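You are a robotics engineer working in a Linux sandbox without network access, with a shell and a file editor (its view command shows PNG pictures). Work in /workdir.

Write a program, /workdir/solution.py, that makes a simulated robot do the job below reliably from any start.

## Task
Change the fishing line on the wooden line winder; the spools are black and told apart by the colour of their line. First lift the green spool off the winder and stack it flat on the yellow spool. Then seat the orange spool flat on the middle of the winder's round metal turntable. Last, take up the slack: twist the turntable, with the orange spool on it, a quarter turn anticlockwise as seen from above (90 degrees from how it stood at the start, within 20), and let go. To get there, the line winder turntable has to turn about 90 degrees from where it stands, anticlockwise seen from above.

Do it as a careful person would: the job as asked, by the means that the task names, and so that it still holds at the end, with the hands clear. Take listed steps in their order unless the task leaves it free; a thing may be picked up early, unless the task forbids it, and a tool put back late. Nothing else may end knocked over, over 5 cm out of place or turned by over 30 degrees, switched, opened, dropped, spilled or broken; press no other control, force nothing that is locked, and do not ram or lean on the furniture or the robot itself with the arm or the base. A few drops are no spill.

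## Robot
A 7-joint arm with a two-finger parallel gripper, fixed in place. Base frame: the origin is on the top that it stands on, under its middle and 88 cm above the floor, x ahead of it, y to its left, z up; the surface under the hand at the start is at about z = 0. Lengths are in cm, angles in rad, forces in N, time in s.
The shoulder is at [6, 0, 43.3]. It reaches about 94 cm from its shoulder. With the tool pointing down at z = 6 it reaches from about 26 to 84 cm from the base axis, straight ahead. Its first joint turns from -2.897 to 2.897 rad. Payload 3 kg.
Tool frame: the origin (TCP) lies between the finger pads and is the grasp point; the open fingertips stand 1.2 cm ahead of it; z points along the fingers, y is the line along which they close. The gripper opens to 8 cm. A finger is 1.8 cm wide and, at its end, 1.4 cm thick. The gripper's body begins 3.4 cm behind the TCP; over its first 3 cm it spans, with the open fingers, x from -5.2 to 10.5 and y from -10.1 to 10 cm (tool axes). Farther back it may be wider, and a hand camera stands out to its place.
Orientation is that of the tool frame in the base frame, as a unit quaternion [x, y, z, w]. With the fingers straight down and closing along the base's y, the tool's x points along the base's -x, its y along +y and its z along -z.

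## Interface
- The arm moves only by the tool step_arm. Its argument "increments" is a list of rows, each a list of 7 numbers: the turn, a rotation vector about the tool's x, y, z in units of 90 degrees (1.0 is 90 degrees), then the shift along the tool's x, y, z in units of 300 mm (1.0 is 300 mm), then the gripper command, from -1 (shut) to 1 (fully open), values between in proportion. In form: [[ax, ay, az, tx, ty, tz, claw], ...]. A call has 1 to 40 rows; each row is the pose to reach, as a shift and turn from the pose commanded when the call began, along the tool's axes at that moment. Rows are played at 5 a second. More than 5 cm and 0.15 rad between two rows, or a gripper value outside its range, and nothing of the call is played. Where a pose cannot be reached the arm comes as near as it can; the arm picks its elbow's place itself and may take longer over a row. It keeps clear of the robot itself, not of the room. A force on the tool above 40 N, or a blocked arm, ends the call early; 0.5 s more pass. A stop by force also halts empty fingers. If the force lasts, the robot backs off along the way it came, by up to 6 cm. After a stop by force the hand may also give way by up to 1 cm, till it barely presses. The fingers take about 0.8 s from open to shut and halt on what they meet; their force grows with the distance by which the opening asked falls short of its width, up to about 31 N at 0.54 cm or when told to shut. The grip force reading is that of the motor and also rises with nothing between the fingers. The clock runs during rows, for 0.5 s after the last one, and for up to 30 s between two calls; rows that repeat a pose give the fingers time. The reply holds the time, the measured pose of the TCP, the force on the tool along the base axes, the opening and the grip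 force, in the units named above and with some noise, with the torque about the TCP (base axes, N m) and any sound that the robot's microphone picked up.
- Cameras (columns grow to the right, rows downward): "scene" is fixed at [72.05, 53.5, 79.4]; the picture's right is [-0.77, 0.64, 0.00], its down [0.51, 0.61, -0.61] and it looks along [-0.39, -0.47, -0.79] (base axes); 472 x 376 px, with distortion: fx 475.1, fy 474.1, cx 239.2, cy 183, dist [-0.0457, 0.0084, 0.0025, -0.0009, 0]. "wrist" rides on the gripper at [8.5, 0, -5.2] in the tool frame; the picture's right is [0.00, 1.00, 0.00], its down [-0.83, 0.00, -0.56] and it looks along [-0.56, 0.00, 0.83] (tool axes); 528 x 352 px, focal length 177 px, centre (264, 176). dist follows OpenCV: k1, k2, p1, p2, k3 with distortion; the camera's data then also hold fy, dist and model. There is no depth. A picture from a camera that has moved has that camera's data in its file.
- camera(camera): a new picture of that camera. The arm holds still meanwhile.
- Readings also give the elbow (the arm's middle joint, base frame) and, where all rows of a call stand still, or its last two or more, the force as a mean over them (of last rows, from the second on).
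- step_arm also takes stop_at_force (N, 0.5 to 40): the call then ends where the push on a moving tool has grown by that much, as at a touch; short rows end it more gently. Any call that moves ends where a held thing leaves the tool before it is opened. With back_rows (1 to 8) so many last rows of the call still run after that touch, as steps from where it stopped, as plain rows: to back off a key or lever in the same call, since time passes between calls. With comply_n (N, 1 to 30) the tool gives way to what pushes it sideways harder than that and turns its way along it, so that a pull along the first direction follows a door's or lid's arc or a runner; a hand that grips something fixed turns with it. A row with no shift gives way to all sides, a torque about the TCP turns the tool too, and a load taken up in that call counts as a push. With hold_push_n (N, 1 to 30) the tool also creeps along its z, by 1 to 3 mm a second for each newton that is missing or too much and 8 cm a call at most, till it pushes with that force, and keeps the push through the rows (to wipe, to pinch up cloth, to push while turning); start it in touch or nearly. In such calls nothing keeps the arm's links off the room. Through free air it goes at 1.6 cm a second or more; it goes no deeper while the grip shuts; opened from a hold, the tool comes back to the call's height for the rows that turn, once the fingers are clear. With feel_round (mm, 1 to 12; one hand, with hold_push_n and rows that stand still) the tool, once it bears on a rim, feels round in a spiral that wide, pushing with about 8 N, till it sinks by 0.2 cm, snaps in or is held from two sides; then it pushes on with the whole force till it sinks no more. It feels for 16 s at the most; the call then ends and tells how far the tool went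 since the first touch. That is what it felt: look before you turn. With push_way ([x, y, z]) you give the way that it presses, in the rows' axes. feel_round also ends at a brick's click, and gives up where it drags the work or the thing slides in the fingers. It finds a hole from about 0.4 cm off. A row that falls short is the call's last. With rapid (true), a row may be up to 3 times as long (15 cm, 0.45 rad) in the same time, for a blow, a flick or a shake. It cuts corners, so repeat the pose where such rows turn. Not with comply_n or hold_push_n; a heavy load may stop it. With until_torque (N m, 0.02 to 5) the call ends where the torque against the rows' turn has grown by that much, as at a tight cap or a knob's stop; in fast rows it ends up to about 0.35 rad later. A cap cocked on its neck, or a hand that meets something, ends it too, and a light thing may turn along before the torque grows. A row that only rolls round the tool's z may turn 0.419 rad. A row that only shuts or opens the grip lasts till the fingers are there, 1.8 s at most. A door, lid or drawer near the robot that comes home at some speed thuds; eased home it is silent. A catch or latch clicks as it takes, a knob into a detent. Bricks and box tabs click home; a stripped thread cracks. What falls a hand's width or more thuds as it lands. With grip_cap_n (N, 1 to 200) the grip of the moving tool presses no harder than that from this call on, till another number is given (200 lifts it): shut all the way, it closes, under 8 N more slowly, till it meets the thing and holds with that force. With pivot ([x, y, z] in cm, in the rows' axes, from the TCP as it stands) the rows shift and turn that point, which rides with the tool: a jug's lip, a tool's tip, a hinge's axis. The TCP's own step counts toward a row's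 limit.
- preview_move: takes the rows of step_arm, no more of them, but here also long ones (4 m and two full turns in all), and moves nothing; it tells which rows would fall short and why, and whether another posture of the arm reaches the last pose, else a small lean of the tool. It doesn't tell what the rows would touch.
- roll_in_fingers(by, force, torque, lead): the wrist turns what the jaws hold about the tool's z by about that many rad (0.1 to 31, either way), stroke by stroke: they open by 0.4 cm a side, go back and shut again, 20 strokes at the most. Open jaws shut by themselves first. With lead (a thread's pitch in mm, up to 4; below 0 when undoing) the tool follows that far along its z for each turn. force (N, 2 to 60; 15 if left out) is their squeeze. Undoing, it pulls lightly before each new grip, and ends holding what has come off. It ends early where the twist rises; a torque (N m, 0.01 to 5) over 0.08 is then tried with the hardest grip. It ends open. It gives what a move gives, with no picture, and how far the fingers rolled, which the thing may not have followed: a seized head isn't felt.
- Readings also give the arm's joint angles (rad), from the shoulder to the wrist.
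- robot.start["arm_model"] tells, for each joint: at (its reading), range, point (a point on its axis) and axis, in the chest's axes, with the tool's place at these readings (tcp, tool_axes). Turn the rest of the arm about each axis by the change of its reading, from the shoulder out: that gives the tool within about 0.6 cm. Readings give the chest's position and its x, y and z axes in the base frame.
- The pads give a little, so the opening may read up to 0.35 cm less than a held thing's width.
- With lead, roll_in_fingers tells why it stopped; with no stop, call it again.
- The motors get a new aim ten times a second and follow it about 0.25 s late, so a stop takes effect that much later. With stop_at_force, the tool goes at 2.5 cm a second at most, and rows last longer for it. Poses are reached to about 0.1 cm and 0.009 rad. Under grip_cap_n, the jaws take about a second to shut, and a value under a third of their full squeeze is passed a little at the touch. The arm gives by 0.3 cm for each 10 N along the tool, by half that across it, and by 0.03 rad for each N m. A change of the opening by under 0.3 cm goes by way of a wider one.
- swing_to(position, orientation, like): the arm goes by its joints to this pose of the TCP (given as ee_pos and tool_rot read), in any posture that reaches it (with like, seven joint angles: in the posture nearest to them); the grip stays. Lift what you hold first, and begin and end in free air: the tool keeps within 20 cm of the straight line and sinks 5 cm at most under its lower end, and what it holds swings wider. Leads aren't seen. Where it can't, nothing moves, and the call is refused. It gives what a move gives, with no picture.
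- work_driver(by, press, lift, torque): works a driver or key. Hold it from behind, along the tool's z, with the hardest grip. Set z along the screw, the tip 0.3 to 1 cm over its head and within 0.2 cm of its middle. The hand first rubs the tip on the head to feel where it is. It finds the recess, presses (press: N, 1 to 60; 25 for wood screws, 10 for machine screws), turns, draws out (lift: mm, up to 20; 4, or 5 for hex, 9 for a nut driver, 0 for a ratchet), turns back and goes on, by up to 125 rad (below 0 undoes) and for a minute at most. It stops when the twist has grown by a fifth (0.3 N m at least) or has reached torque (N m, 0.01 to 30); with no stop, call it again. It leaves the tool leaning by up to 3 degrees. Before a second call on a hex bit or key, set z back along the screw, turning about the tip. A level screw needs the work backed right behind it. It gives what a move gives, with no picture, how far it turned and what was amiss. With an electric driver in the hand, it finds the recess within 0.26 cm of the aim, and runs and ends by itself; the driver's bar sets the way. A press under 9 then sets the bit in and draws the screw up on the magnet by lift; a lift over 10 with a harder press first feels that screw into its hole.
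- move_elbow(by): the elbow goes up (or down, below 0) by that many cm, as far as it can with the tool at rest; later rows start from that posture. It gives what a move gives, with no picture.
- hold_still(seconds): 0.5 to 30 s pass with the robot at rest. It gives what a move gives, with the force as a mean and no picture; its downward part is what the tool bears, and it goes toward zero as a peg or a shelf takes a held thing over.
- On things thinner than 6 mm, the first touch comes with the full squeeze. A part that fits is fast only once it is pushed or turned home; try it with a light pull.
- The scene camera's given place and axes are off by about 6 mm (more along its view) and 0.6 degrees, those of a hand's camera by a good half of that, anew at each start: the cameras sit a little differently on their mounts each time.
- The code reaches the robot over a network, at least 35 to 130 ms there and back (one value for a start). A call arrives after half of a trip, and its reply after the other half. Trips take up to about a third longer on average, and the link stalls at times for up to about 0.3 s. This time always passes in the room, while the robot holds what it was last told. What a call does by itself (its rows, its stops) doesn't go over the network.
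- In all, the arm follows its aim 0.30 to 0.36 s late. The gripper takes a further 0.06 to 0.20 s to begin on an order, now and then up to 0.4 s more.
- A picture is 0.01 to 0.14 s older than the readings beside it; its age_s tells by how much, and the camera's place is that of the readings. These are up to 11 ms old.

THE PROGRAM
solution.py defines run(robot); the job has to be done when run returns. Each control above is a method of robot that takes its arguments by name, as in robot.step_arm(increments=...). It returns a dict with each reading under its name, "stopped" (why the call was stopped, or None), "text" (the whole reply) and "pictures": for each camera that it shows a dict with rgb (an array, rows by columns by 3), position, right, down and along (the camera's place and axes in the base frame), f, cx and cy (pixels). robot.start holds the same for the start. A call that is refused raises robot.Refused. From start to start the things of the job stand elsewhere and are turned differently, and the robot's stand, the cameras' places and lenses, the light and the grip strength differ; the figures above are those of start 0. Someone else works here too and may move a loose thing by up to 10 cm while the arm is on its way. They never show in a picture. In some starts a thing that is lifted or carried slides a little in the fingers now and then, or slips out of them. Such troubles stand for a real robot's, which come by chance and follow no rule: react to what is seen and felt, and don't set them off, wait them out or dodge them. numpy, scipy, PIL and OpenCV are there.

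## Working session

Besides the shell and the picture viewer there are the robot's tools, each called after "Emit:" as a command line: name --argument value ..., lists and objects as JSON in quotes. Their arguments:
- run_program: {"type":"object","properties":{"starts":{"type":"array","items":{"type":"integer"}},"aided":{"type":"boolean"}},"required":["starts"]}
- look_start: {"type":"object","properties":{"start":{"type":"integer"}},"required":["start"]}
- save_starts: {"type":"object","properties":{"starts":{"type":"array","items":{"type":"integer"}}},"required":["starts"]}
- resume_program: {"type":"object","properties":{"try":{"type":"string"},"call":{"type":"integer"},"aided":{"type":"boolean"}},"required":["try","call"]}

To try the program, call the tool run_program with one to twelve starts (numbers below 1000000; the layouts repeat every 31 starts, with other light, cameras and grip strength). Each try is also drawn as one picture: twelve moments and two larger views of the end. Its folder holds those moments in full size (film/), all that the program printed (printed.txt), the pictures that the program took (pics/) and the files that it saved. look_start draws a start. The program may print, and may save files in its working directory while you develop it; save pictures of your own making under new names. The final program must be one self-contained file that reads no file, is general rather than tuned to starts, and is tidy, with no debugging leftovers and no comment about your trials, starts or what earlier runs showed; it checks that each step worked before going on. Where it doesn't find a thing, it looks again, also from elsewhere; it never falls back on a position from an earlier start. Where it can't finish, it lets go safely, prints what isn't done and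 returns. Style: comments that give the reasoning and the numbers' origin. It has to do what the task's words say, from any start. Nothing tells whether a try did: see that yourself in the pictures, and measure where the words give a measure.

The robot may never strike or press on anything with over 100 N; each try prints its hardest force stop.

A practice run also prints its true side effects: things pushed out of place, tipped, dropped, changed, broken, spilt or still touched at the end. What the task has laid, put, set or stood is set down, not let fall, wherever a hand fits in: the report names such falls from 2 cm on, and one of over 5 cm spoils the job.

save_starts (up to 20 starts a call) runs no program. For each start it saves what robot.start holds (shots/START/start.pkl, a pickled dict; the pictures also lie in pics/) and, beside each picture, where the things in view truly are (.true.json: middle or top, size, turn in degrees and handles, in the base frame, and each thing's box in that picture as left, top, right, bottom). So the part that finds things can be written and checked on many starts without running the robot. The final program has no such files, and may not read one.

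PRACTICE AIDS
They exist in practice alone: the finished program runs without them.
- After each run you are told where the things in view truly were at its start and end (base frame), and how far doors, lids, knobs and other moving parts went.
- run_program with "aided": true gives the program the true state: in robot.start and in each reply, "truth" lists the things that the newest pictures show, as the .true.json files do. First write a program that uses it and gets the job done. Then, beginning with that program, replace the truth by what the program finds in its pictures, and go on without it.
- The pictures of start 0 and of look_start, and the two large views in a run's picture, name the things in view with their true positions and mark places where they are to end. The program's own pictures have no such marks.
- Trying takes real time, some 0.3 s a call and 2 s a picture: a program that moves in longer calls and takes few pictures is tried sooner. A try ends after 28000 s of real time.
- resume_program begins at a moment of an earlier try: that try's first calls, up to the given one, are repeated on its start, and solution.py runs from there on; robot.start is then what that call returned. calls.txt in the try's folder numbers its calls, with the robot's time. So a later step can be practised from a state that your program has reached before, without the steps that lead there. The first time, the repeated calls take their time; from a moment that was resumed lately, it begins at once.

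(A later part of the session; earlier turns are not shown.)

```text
     [ 67.9 -52.6   4.7] 0.39 0.11 [ 20.5 -19.5  -1.2] None (array([37.7, 35.3, 32.9], dtype=float32), array([59.3, 52.4, 47.2], dtype=float32))
     [ 19.9 -36.6   2.4] 0.34 0.09 [-29.9  -0.9  -1.6] None (array([55.7, 46.8, 37.5], dtype=float32), array([75.4, 54.5, 36.3], dtype=float32))
     [ 35.9 -53.1   4.7] 0.33 0.08 [-14.1 -16.4   1.1] None (array([29.3, 27.7, 26.1], dtype=float32), array([44.5, 39.4, 33.6], dtype=float32))
     [ 70.9 -19.1   2.4] 0.32 0.05 [18.8 -1.9  0.7] None (array([63.4, 54.2, 44.7], dtype=float32), array([85.3, 74.6, 63.4], dtype=float32))
     [ 21.4 -34.1   4.7] 0.3 0.06 [-29.8   1.4  -0.7] None (array([54.7, 46.1, 36.3], dtype=float32), array([53.7, 45. , 35.4], dtype=float32))
     [ 73.9 -55.1   2.4] 0.27 0.02 [ 25.  -22.3  -3.7] None (array([43.5, 41.4, 37.8], dtype=float32), array([61.4, 54.2, 49.1], dtype=float32))
     [ 27.4 -55.1   4.7] 0.27 -0.03 [-23.5 -21.7  -1.1] yellow (array([60.7, 49.2, 21.8], dtype=float32), array([45.3, 26. ,  2. ], dtype=float32))
     [ 70.9 -55.1   2.4] 0.26 0.03 [ 23.4 -22.3  -3.7] None (array([45.5, 40.3, 36.4], dtype=float32), array([63.4, 56.3, 50.4], dtype=float32))
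     [ 19.9 -33.6   2.4] 0.25 0.14 [ -6.9 -29.2  -1.4] None (array([63.4, 54.5, 43.8], dtype=float32), array([59.6, 50.4, 40.5], dtype=float32))
     [ 36.9 -55.1   2.4] 0.25 0.01 [-13.7 -21.1  -2.9] None (array([38.3, 33.6, 29.4], dtype=float32), array([53.1, 46.6, 37. ], dtype=float32))
     [66.4 12.9  2.4] 0.24 -0.01 [14.  28.4  0.5] None (array([149.6, 136.5, 123.3], dtype=float32), array([145.4, 131.6, 121.4], dtype=float32))
     [ 49.4 -52.6   4.7] 0.22 -0.0 [ -1.1 -18.6  -0.9] None (array([38.2, 32.9, 28.3], dtype=float32), array([42.6, 36.5, 31.3], dtype=float32))
     [ 43.4 -55.1   2.4] 0.22 -0.03 [ -6.4 -20.1  -2.4] None (array([38.4, 33.1, 29.1], dtype=float32), array([47.2, 41.7, 36.4], dtype=float32))
     [ 73.9 -38.1   2.4] 0.21 0.03 [26.  -2.9 -3.7] None (array([47.2, 38.9, 32.5], dtype=float32), array([53.2, 44.5, 37.1], dtype=float32))
     [ 45.9 -55.1   2.4] 0.21 -0.03 [ -4.  -19.4  -1.8] None (array([40.3, 33.6, 30.5], dtype=float32), array([44.5, 38. , 33.1], dtype=float32))
14 0.93 [0.6 0.4] 0 0.42
     [ 50.5 -37.6   2.4] 0.94 0.41 [ 0.1 -0.4 -1.2] green (array([ 5.8, 27.3,  8. ], dtype=float32), array([1.1, 2.9, 1.8], dtype=float32))
     [ 51.5 -16.6   2.4] 0.93 0.6 [-0.2  0.1 -0.1] None None
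     [25.5 -5.1  2.4] 0.88 0.58 [ 0.  -0.1 -0.6] yellow (array([47.8, 42.3, 10.6], dtype=float32), array([4.1, 5. , 5.1], dtype=float32))
     [ 49.5 -35.1   4.7] 0.83 0.41 [ 0.1 -0.5 -1.3] green (array([ 5.7, 27.4,  7.9], dtype=float32), array([0.9, 2.6, 1.6], dtype=float32))
     [ 51.  -16.1   4.7] 0.8 0.54 [-0.5  0.3  0.9] None None
     [27.  -5.6  4.7] 0.74 0.51 [ 0.9 -0.3  0.9] yellow (array([42.4, 37.3,  9.7], dtype=float32), array([8.1, 8.7, 8.9], dtype=float32))
     [11.5 -6.1  2.4] 0.43 -0.05 [-12.6  -1.2   0.8] None (array([64.5, 63.3, 62.2], dtype=float32), array([79.7, 77.1, 75.3], dtype=float32))
     [14.5 -6.1  4.7] 0.43 -0.03 [-10.9  -1.6   1.8] None (array([76.5, 73.9, 71.5], dtype=float32), array([91. , 89.7, 86.7], dtype=float32))
     [ 69.  -52.1   4.7] 0.38 0.06 [ 19.6 -19.   -1.1] None (array([29.9, 27.8, 27.7], dtype=float32), array([42.9, 39.4, 37.1], dtype=float32))
     [ 70.5 -55.1   2.4] 0.34 0.03 [ 18.2 -17.2  -1. ] None (array([39.7, 36.3, 34.1], dtype=float32), array([48.1, 43.1, 41.1], dtype=float32))
     [ 13.5 -25.6   4.7] 0.34 0.12 [-12.  -22.    1.8] None (array([ 9.9, 13.1, 12.8], dtype=float32), array([46.2, 45. , 43. ], dtype=float32))
     [ 50.5 -51.1   4.7] 0.3 0.01 [ -0.  -18.1  -1.2] None (array([31.4, 28.4, 26. ], dtype=float32), array([38.9, 34.5, 31.1], dtype=float32))
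     [ 30.  -54.6   2.4] 0.3 0.01 [-20.1 -19.3  -2.2] None (array([40.9, 38.1, 34. ], dtype=float32), array([43.4, 39.3, 33.4], dtype=float32))
     [ 51.5 -54.6   2.4] 0.3 -0.01 [  2.2 -18.7  -2.7] None (array([45.8, 41.4, 37.1], dtype=float32), array([45.6, 40.6, 36.8], dtype=float32))
     [ 46.5 -54.6   2.4] 0.3 -0.0 [ -3.7 -20.3  -2.7] None (array([27.7, 24.8, 23. ], dtype=float32), array([39.1, 34.9, 31.6], dtype=float32))
     [ 10.5 -27.6   2.4] 0.29 0.13 [-14.9 -23.8  -0.9] None (array([ 7.5, 12.9, 12.1], dtype=float32), array([35.9, 35.6, 33.4], dtype=float32))
     [ 31.5 -51.1   4.7] 0.29 0.01 [-19.  -16.3  -0. ] None (array([39.9, 38.7, 34.6], dtype=float32), array([42. , 37.1, 33.1], dtype=float32))
     [ 46.  -51.1   4.7] 0.28 0.0 [ -3.7 -17.2  -0.6] None (array([27.2, 24.7, 23.1], dtype=float32), array([39.8, 35.4, 32.1], dtype=float32))
     [ 38.  -54.1   2.4] 0.28 -0.02 [-13.3 -21.4  -3.7] None (array([34.7, 31.9, 29.3], dtype=float32), array([44.5, 40.8, 37.6], dtype=float32))
     [ 72.5 -17.1   4.7] 0.26 0.24 [21.1 -1.2  1.9] None (array([28.7, 42.5, 37.4], dtype=float32), array([17.3, 17.4, 15.3], dtype=float32))
     [ 38.5 -50.6   4.7] 0.26 -0.02 [-12.8 -18.   -1.4] None (array([35.1, 32.1, 29.3], dtype=float32), array([46. , 42. , 38.9], dtype=float32))
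     [ 12.5 -34.1   2.4] 0.26 0.05 [-14.6 -30.5  -0.8] None (array([ 4.9, 14.9, 11.3], dtype=float32), array([11.5, 21.9, 18.2], dtype=float32))
     [ 13.5 -30.6   2.4] 0.26 -0.02 [-12.6 -26.    0.1] None (array([16.2, 25.3, 23.3], dtype=float32), array([41.2, 40.9, 38.9], dtype=float32))
     [ 15.  -29.6   4.7] 0.25 0.03 [-11.5 -26.1   1.8] None (array([4.7, 8.5, 6.4], dtype=float32), array([31.7, 31. , 28.8], dtype=float32))
     [ 20.5 -35.1   4.7] 0.25 0.02 [-30.   -0.9  -1.4] None (array([48.2, 45.4, 41.7], dtype=float32), array([43.5, 38.4, 33.6], dtype=float32))
     [ 14.5 -32.6   4.7] 0.24 0.06 [-13.2 -29.6   0.9] None (array([ 6.7, 19.9, 15.7], dtype=float32), array([ 7.2, 16.1, 13.6], dtype=float32))
     [ 66.  -32.1   4.7] 0.24 0.01 [16.   3.6 -0.8] None (array([52.9, 47.6, 44.9], dtype=float32), array([62.8, 59.8, 56. ], dtype=float32))
     [ 41.5 -54.6   2.4] 0.23 -0.07 [ -7.9 -21.5  -3.7] None (array([29.1, 27.3, 24.3], dtype=float32), array([41.4, 38.2, 35.2], dtype=float32))
     [ 12.5 -38.6   2.4] 0.22 0.03 [-15.4 -34.   -1.4] None (array([ 5.7, 17. , 12.9], dtype=float32), array([ 8.5, 17.5, 15.5], dtype=float32))
     [ 14.  -10.6   4.7] 0.21 -0.03 [-9.8 -6.7  2.9] None (array([76.9, 74. , 71.3], dtype=float32), array([89.8, 87.2, 84.6], dtype=float32))
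25 0.67 [-1.6  1.2] 15 0.47
     [55.   8.4  2.4] 0.98 0.38 [ 0.3 -0.5 -0.9] green (array([ 6.4, 23.2,  6.5], dtype=float32), array([1.8, 2.6, 1.3], dtype=float32))
     [27.  29.4  2.4] 0.96 0.52 [-0.9  0.3 -1.2] None None
     [53.5  9.9  4.7] 0.94 0.4 [-0.1 -0.2 -0.2] green (array([ 6. , 21.7,  5.9], dtype=float32), array([2.3, 3. , 1.7], dtype=float32))
     [42.  39.   2.4] 0.92 0.53 [-0.6 -0.7  0.1] None (array([9.8, 2.7, 1.6], dtype=float32), array([47.9, 37.4, 30.6], dtype=float32))
     [27.5 28.4  4.7] 0.88 0.48 [ 0.  -0.5  1. ] None None
     [41.  37.5  4.7] 0.78 0.5 [-0.7 -1.2  0.9] None (array([8.5, 2.5, 1.4], dtype=float32), array([51.6, 41.3, 33.9], dtype=float32))
     [66.  -2.6  4.7] 0.41 0.02 [ 12.6 -13.4   0.1] None (array([32.7, 28.3, 24.8], dtype=float32), array([43.6, 32.5, 25.6], dtype=float32))
     [76.  41.5  4.7] 0.41 0.13 [37.   3.3  1. ] None (array([36.2, 29.1, 26.5], dtype=float32), array([62.2, 49.9, 44.5], dtype=float32))
     [68.5 -5.1  2.4] 0.38 0.04 [ 12.7 -14.5  -1. ] None (array([48.3, 36.6, 29.8], dtype=float32), array([53.6, 40.7, 33.1], dtype=float32))
     [61.5 61.5  4.7] 0.36 -0.05 [21.6 24.1  0.9] None (array([48.3, 46.5, 44.8], dtype=float32), array([91.4, 78.9, 78.3], dtype=float32))
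     [20.5 60.   4.7] 0.33 0.02 [-21.8  19.    2.5] None (array([170.7, 154.7, 149.8], dtype=float32), array([169. , 152.6, 144.5], dtype=float32))
     [45.5  3.4  4.7] 0.32 0.17 [-8.3 -7.3 -1.2] None (array([43.8, 25. , 12.6], dtype=float32), array([64.6, 40.3, 23.9], dtype=float32))
     [70.  46.5  2.4] 0.27 0.14 [24.8  6.5  1.4] None (array([132. , 116.9, 121.6], dtype=float32), array([103.1,  65.5,  68.3], dtype=float32))
     [70.5  1.9  4.7] 0.24 0.01 [16.4 -6.6  1. ] None (array([51. , 39.4, 33.3], dtype=float32), array([58.3, 44.6, 36.6], dtype=float32))
     [74.   0.9  2.4] 0.24 0.0 [21.3 -9.5 -2.3] None (array([38.7, 31.4, 26.9], dtype=float32), array([51. , 39.6, 33. ], dtype=float32))
     [18.5 61.5  2.4] 0.22 0.04 [-23.   21.6   0.3] None (array([166.7, 150.7, 147.7], dtype=float32), array([174.4, 157.3, 150.8], dtype=float32))
     [46.5  1.4  2.4] 0.21 0.18 [-8.4 -7.1 -1. ] None (array([44.7, 25.6, 12.9], dtype=float32), array([65.7, 41.1, 24.5], dtype=float32))
     [51.  45.5  4.7] 0.2 0.08 [7.2 5.1 2.8] None (array([34.8, 34.2, 26.7], dtype=float32), array([47.7, 41. , 32.6], dtype=float32))
     [62.  34.5  4.7] 0.2 -0.02 [21.8 -4.4  1.1] None (array([56.3, 43.5, 38. ], dtype=float32), array([59.5, 45.1, 38.6], dtype=float32))
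25 0.88 [0.3 0.1] 1 0.39
     [42.1 40.   2.4] 0.91 0.54 [-0.6 -0.   0.4] None None
     [55.1  8.5  2.4] 0.87 0.35 [ 0.1 -0.3 -0.9] green (array([ 5.1, 23.5,  6.3], dtype=float32), array([1.5, 4.5, 2.3], dtype=float32))
     [53.1 10.5  4.7] 0.85 0.36 [-0.1 -0.  -0.5] green (array([ 5.1, 23.4,  6.3], dtype=float32), array([1.8, 4.5, 2.5], dtype=float32))
     [41.1 39.   4.7] 0.81 0.52 [-0.7 -0.2  0.9] None None
     [28.1 29.5  2.4] 0.68 0.47 [-0.1 -0.  -0.2] None None
     [28.6 30.   4.7] 0.62 0.28 [1.2 0.4 3.3] None None
     [22.6 -7.   4.7] 0.45 0.04 [-31.3 -15.3   0.9] None (array([68.9, 60.9, 57.1], dtype=float32), array([77.7, 69.7, 64.7], dtype=float32))
     [63.6 -6.5  2.4] 0.32 -0.0 [ 12.1 -19.5  -3.7] None (array([32.8, 26.8, 23.2], dtype=float32), array([43.4, 34.7, 30.1], dtype=float32))
     [45.1  5.   4.7] 0.32 0.24 [-9.3 -5.5 -0.2] None (array([42.2, 27.3, 15.7], dtype=float32), array([58.8, 41. , 25.7], dtype=float32))
     [61.1 -3.5  4.7] 0.31 -0.01 [  9.6 -16.5  -1.4] None (array([33.2, 28. , 23.9], dtype=float32), array([44.3, 35.2, 30.6], dtype=float32))
     [46.6  2.5  2.4] 0.3 0.22 [-8.9 -6.1 -0.9] None (array([40.5, 26. , 16.8], dtype=float32), array([56.5, 39.8, 24.8], dtype=float32))
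     [74.1  4.5  2.4] 0.29 0.05 [23.6 -7.7 -3.7] None (array([32.9, 27.9, 25.6], dtype=float32), array([44.4, 35.4, 31.6], dtype=float32))
     [70.6  7.   4.7] 0.28 0.01 [20.1 -5.4 -1.4] None (array([34.4, 28.5, 25.8], dtype=float32), array([48.7, 39.1, 35. ], dtype=float32))
     [68.1 -1.5  2.4] 0.27 -0.01 [ 17.  -14.   -3.6] None (array([29. , 24.4, 22.8], dtype=float32), array([40.6, 32.4, 28.1], dtype=float32))
     [71.6  2.   2.4] 0.27 -0.04 [17.8 -8.1 -1.5] None (array([34.6, 28.3, 26.1], dtype=float32), array([47.2, 38.1, 33.9], dtype=float32))
     [75.6 12.   4.7] 0.26 -0.05 [24.7  0.8 -1. ] None (array([37.1, 29.9, 27.4], dtype=float32), array([46.4, 37.8, 32.2], dtype=float32))
     [76.1 44.   4.7] 0.21 0.03 [34.8  4.5  2.2] None (array([39.3, 37.8, 37.6], dtype=float32), array([66.3, 64. , 68.6], dtype=float32))
35 0.87 [-0.9  1.5] 15 0.39
     [52.7  9.   4.7] 1.0 0.46 [ 0.1 -0.1 -0.1] green (array([ 4.5, 17.4,  4.9], dtype=float32), array([1.3, 2.1, 1.2], dtype=float32))
     [54.7  8.   2.4] 0.96 0.43 [ 0.7 -0.3 -0.9] green (array([ 4.9, 18.5,  5. ], dtype=float32), array([1. , 1.7, 0.8], dtype=float32))
     [45.7 33.   2.4] 0.92 0.46 [-0.4 -0.7  0.8] None (array([16.7,  3. ,  1.7], dtype=float32), array([37. , 28.4, 23.7], dtype=float32))
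     [44.7 31.5  4.7] 0.8 0.45 [-0.5 -0.8  1. ] None (array([17.2,  3.1,  1.7], dtype=float32), array([36.5, 28. , 23.2], dtype=float32))
     [69.7 19.   2.4] 0.42 -0.03 [16.1  9.7 -2.5] None (array([79.9, 61.6, 50.3], dtype=float32), array([85. , 65.9, 55.2], dtype=float32))
     [62.7 32.   2.4] 0.29 0.04 [16.5 -0.8  1.3] None (array([38.2, 29.3, 23. ], dtype=float32), array([58. , 45.2, 36. ], dtype=float32))
     [ 57.2 -12.    4.7] 0.28 0.04 [  5.3 -22.   -0.1] None (array([33.8, 27.7, 23.6], dtype=float32), array([48.6, 36.3, 28.1], dtype=float32))
     [ 59.2 -14.5   2.4] 0.27 0.07 [  6.8 -25.   -2.7] None (array([40.6, 30.5, 24.7], dtype=float32), array([48.5, 35.6, 27.8], dtype=float32))
     [66.7 19.   4.7] 0.27 -0.04 [14.8  9.4 -1.4] None (array([79.6, 61.3, 50.3], dtype=float32), array([84.3, 65.5, 54.5], dtype=float32))
     [59.7 30.5  4.7] 0.21 -0.02 [16.5 -1.1  0.9] None (array([42.6, 33.7, 26.4], dtype=float32), array([62.2, 49.1, 39.2], dtype=float32))
35 0.9 [0.6 0.3] 5 0.35
     [52.7  9.   4.7] 0.98 0.41 [-0.  -0.3 -0.3] green (array([ 7.6, 25.6,  7.6], dtype=float32), array([2. , 3.9, 2.2], dtype=float32))
     [45.7 33.   2.4] 0.96 0.54 [-0.1 -0.1 -0. ] orange (array([50.7, 20.8, 11.7], dtype=float32), array([12.5,  7. ,  5.3], dtype=float32))
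     [21.7 16.   2.4] 0.95 0.53 [ 0.2 -0.1  0.4] yellow (array([34.8, 24.7,  9.1], dtype=float32), array([19.4, 14.6, 12.3], dtype=float32))
     [54.2  7.   2.4] 0.9 0.39 [ 0.4 -0.7 -0.9] green (array([ 7.7, 26.2,  7.8], dtype=float32), array([1.1, 3.2, 1.2], dtype=float32))
     [22.7 17.   4.7] 0.86 0.52 [0.7 0.4 1.5] None (array([5. , 1.9, 0.2], dtype=float32), array([75.7, 63.2, 54.9], dtype=float32))
     [44.7 32.   4.7] 0.8 0.52 [-0.5 -0.3  0.9] orange (array([42.9, 15.5,  7.6], dtype=float32), array([22.1, 15.7, 12.7], dtype=float32))
     [ 29.7 -15.    4.7] 0.41 0.01 [  6.5 -34.2   1.1] None (array([11.2, 11.2,  7.2], dtype=float32), array([32.9, 28.2, 19.4], dtype=float32))
     [ 20.2 -13.    2.4] 0.39 0.07 [ -1.9 -30.6  -1.1] None (array([12.6, 21.2, 13.5], dtype=float32), array([44.6, 35.6, 29.1], dtype=float32))
     [ 21.2 -10.    4.7] 0.39 0.06 [ -1.1 -27.9   1.2] None (array([13.3, 23.4, 14.9], dtype=float32), array([40.8, 31.9, 25.7], dtype=float32))
     [ 23.7 -13.    2.4] 0.37 0.04 [  1.1 -32.1  -1.3] None (array([29.6, 25.6, 19.7], dtype=float32), array([57.7, 46.6, 38.1], dtype=float32))
     [ 24.7 -10.    4.7] 0.33 0.04 [  1.5 -29.4   0.9] None (array([15. , 19.8, 14.7], dtype=float32), array([49.2, 39.1, 32.6], dtype=float32))
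     [ 56.2 -10.5   4.7] 0.29 -0.03 [  1.4 -18.2   1.4] None (array([57.3, 42.9, 34.3], dtype=float32), array([61.5, 47. , 36.9], dtype=float32))
     [ 37.7 -15.    2.4] 0.28 0.02 [-15.4 -23.9  -2.1] None (array([35.5, 16.5,  2.6], dtype=float32), array([40.3, 19.8,  1.9], dtype=float32))
     [ 58.2 -13.5   2.4] 0.28 -0.01 [  7.4 -25.2  -3.5] None (array([37.5, 27.7, 22. ], dtype=float32), array([51.5, 38.5, 30.6], dtype=float32))
     [ 61.7 -10.    2.4] 0.27 -0.02 [ 11.4 -21.9  -3.7] None (array([33.9, 26.2, 20.3], dtype=float32), array([49.6, 37.1, 28.9], dtype=float32))
     [59.2 -7.   4.7] 0.25 -0.08 [  8.7 -18.1  -1.3] None (array([42.4, 31.3, 23.9], dtype=float32), array([58.8, 44.1, 34.8], dtype=float32))
     [ 31.7 -10.    2.4] 0.23 0.08 [  8.6 -27.1  -0.8] None (array([83.2, 54.9, 39.6], dtype=float32), array([90.6, 61.1, 41.2], dtype=float32))
     [ 26.7 -16.    2.4] 0.22 0.02 [  3.3 -35.4  -1.4] None (array([ 8.4, 12.6,  7.5], dtype=float32), array([39.4, 31.5, 24.6], dtype=float32))
     [65.2 -6.5  2.4] 0.22 -0.02 [ 13.7 -16.9  -2.6] None (array([33.6, 25.1, 19.5], dtype=float32), array([49.4, 35.7, 27.6], dtype=float32))
     [75.7  3.5  2.4] 0.21 0.02 [24.5 -6.2 -2.7] None (array([44.3, 33.4, 26.6], dtype=float32), array([53.5, 38.8, 29.6], dtype=float32))
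     [62.7 -4.   4.7] 0.2 -0.01 [ 11.6 -14.8  -0.7] None (array([33.7, 25.5, 19.9], dtype=float32), array([49.1, 35.6, 27.8], dtype=float32))
     [55.2 12.   2.4] 0.2 0.06 [ 1.   2.5 -1.3] None (array([39.8, 38.4, 36.8], dtype=float32), array([66.6, 54.8, 49.9], dtype=float32))
     [45.2  4.   4.7] 0.2 0.22 [-8.7 -4.2  1.4] None (array([54.9, 32.9, 16.9], dtype=float32), array([77.9, 48.4, 27.4], dtype=float32))
0 G0.94 Y0.87 O0.85 x0.41 x0.35 x0.34 | 1 G0.97 O0.93 Y0.91 x0.44 x0.37 x0.37 | 2 Y0.92 G0.90 O0.82 x0.43 x0.43 x0.40
3 G1.00 O0.95 Y0.92 x0.51 x0.37 x0.33 | 4 O0.96 G0.95 Y0.84 x0.54 x0.47 x0.39 | 5 G0.99 Y0.89 O0.84 x0.47 x0.45 x0.36
6 G1.01 O0.94 Y0.91 x0.36 x0.34 x0.32 | 7 G0.99 O0.93 Y0.88 x0.43 x0.40 x0.37 | 8 G0.96 O0.93 Y0.86 x0.39 x0.39 x0.37
9 G0.98 Y0.95 O0.89 x0.51 x0.47 x0.39 | 10 O0.97 G0.93 Y0.92 x0.43 x0.40 x0.37 | 11 G0.99 O0.98 Y0.89 x0.80 x0.44 x0.41
12 G1.01 O0.99 Y0.94 x0.82 x0.35 x0.35 | 13 Y0.92 G0.92 O0.92 x0.53 x0.46 x0.43 | 14 G1.00 O0.93 Y0.92 x0.41 x0.40 x0.40
15 G0.91 Y0.80 O0.77 x0.49 x0.45 x0.43 | 16 G1.02 O0.94 Y0.93 x0.55 x0.35 x0.33 | 17 O0.95 G0.95 Y0.88 x0.57 x0.43 x0.37
18 G0.94 O0.87 Y0.75 x0.54 x0.43 x0.42 | 19 G0.97 O0.91 Y0.86 x0.46 x0.44 x0.37 | 20 G1.00 O0.93 Y0.89 x0.42 x0.38 x0.37
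21 G1.00 O0.94 Y0.91 x0.44 x0.41 x0.37 | 22 Y0.95 O0.93 G0.91 x0.61 x0.53 x0.42 | 23 G0.96 O0.92 Y0.91 x0.49 x0.36 x0.32
24 G0.99 O0.94 Y0.91 x0.41 x0.41 x0.38 | 25 G0.98 O0.95 Y0.95 x0.68 x0.36 x0.35 | 26 G0.97 O0.92 Y0.91 x0.47 x0.40 x0.39
27 G0.95 O0.92 Y0.91 x0.56 x0.41 x0.40 | 28 G1.01 O0.92 Y0.84 x0.51 x0.45 x0.41 | 29 G1.02 O0.95 Y0.94 x0.39 x0.38 x0.37
30 G0.96 O0.90 Y0.89 x0.41 x0.39 x0.35 | 31 G1.02 Y0.91 O0.86 x0.51 x0.42 x0.42 | 32 G1.03 O0.90 Y0.89 x0.44 x0.37 x0.37
33 G1.02 O0.91 Y0.89 x0.45 x0.41 x0.40 | 34 Y0.96 O0.95 G0.94 x0.49 x0.35 x0.32 | 35 O0.98 G0.97 Y0.92 x0.43 x0.38 x0.36
36 O1.01 G0.98 Y0.96 x0.56 x0.33 x0.33 | 37 G0.99 O0.96 Y0.92 x0.59 x0.41 x0.40 | 38 G0.98 Y0.93 O0.90 x0.41 x0.40 x0.38
39 G0.91 Y0.85 O0.83 x0.44 x0.43 x0.40 | 40 G0.98 O0.91 Y0.86 x0.55 x0.41 x0.38 | 41 G0.99 O0.93 Y0.90 x0.67 x0.48 x0.46
42 O1.01 x0.99 Y0.88 x0.60 x0.39 x0.37 | 43 G1.00 O0.91 Y0.88 x0.52 x0.39 x0.36 | 44 G1.00 Y0.92 O0.91 x0.53 x0.38 x0.38
45 O0.99 Y0.90 G0.90 x0.41 x0.37 x0.37 | 46 G0.97 Y0.94 O0.92 x0.48 x0.42 x0.40 | 47 G1.03 Y0.94 O0.88 x0.37 x0.36 x0.36
48 G0.95 O0.91 Y0.83 x0.49 x0.37 x0.35 | 49 G0.96 O0.94 Y0.92 x0.51 x0.34 x0.33 | 50 G1.00 O0.90 Y0.89 x0.53 x0.47 x0.39
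51 G0.96 Y0.94 O0.90 x0.37 x0.31 | 52 G0.96 Y0.90 O0.87 x0.66 x0.51 x0.37 | 53 O0.95 Y0.95 G0.89 x0.43 x0.43 x0.42
54 G0.94 Y0.90 O0.85 x0.49 x0.47 x0.45 | 55 O1.00 G0.93 Y0.92 x0.50 x0.37 x0.33 | 56 G1.01 Y0.91 O0.87 x0.44 x0.36 x0.35
57 G0.93 Y0.83 O0.81 x0.35 x0.34 x0.34 | 58 G1.01 Y0.92 O0.90 x0.49 x0.45 x0.40 | 59 G0.98 O0.95 Y0.90 G0.39 x0.38 x0.38
60 G1.01 Y0.92 O0.91 x0.58 x0.53 x0.47 | 61 Y0.96 O0.87 G0.87 x0.36 x0.35 x0.32 | 62 Y0.94 G0.93 O0.93 x0.55 x0.55 x0.49
63 G0.99 O0.98 Y0.94 x0.41 x0.39 x0.35 | 64 G0.99 O0.92 Y0.89 x0.67 x0.41 x0.38 | 65 G1.00 O0.96 Y0.92 x0.39 x0.38 x0.33
66 G0.95 O0.92 Y0.87 x0.42 x0.41 x0.39 | 67 G0.99 O0.98 Y0.91 x0.51 x0.47 x0.45 | 68 O0.99 G0.97 Y0.93 x0.52 x0.41 x0.34
69 O0.96 Y0.90 G0.84 x0.60 x0.37 x0.33 | 70 Y0.92 G0.90 O0.88 x0.62 x0.52 x0.43 | 71 G0.97 O0.89 Y0.87 x0.51 x0.51 x0.37
72 G1.01 O0.94 Y0.91 x0.52 x0.39 x0.36 | 73 G0.99 O0.97 Y0.87 x0.39 x0.37 x0.36 | 74 G0.96 O0.90 Y0.87 x0.62 x0.43 x0.40
75 G1.01 O0.94 Y0.90 x0.45 x0.45 x0.39 | 76 G1.01 O0.93 Y0.89 x0.41 x0.37 x0.36 | 77 G1.00 O0.90 Y0.90 x0.45 x0.39 x0.38
78 G0.92 O0.83 Y0.82 x0.52 x0.51 x0.43 | 79 G1.02 Y0.94 O0.91 x0.42 x0.37 x0.37 | 80 Y0.99 O0.99 G0.89 x0.42 x0.42 x0.38
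81 G1.04 O0.90 Y0.84 x0.46 x0.34 x0.34 | 82 G0.97 O0.91 Y0.90 x0.51 x0.43 x0.38 | 83 G1.01 O0.99 Y0.97 x0.38 x0.35 x0.34
84 G1.00 O0.87 Y0.39 x0.36 x0.36 x0.34 | 85 G0.98 O0.92 Y0.89 x0.49 x0.48 x0.34 | 86 Y0.96 G0.90 O0.88 x0.45 x0.45 x0.43
87 G1.00 Y0.92 O0.91 x0.74 x0.44 x0.38 | 88 G0.98 O0.96 Y0.91 x0.60 x0.36 x0.33 | 89 G0.97 Y0.97 O0.93 x0.59 x0.46 x0.38
90 O1.00 Y0.99 x0.98 x0.42 x0.42 x0.37 | 
```

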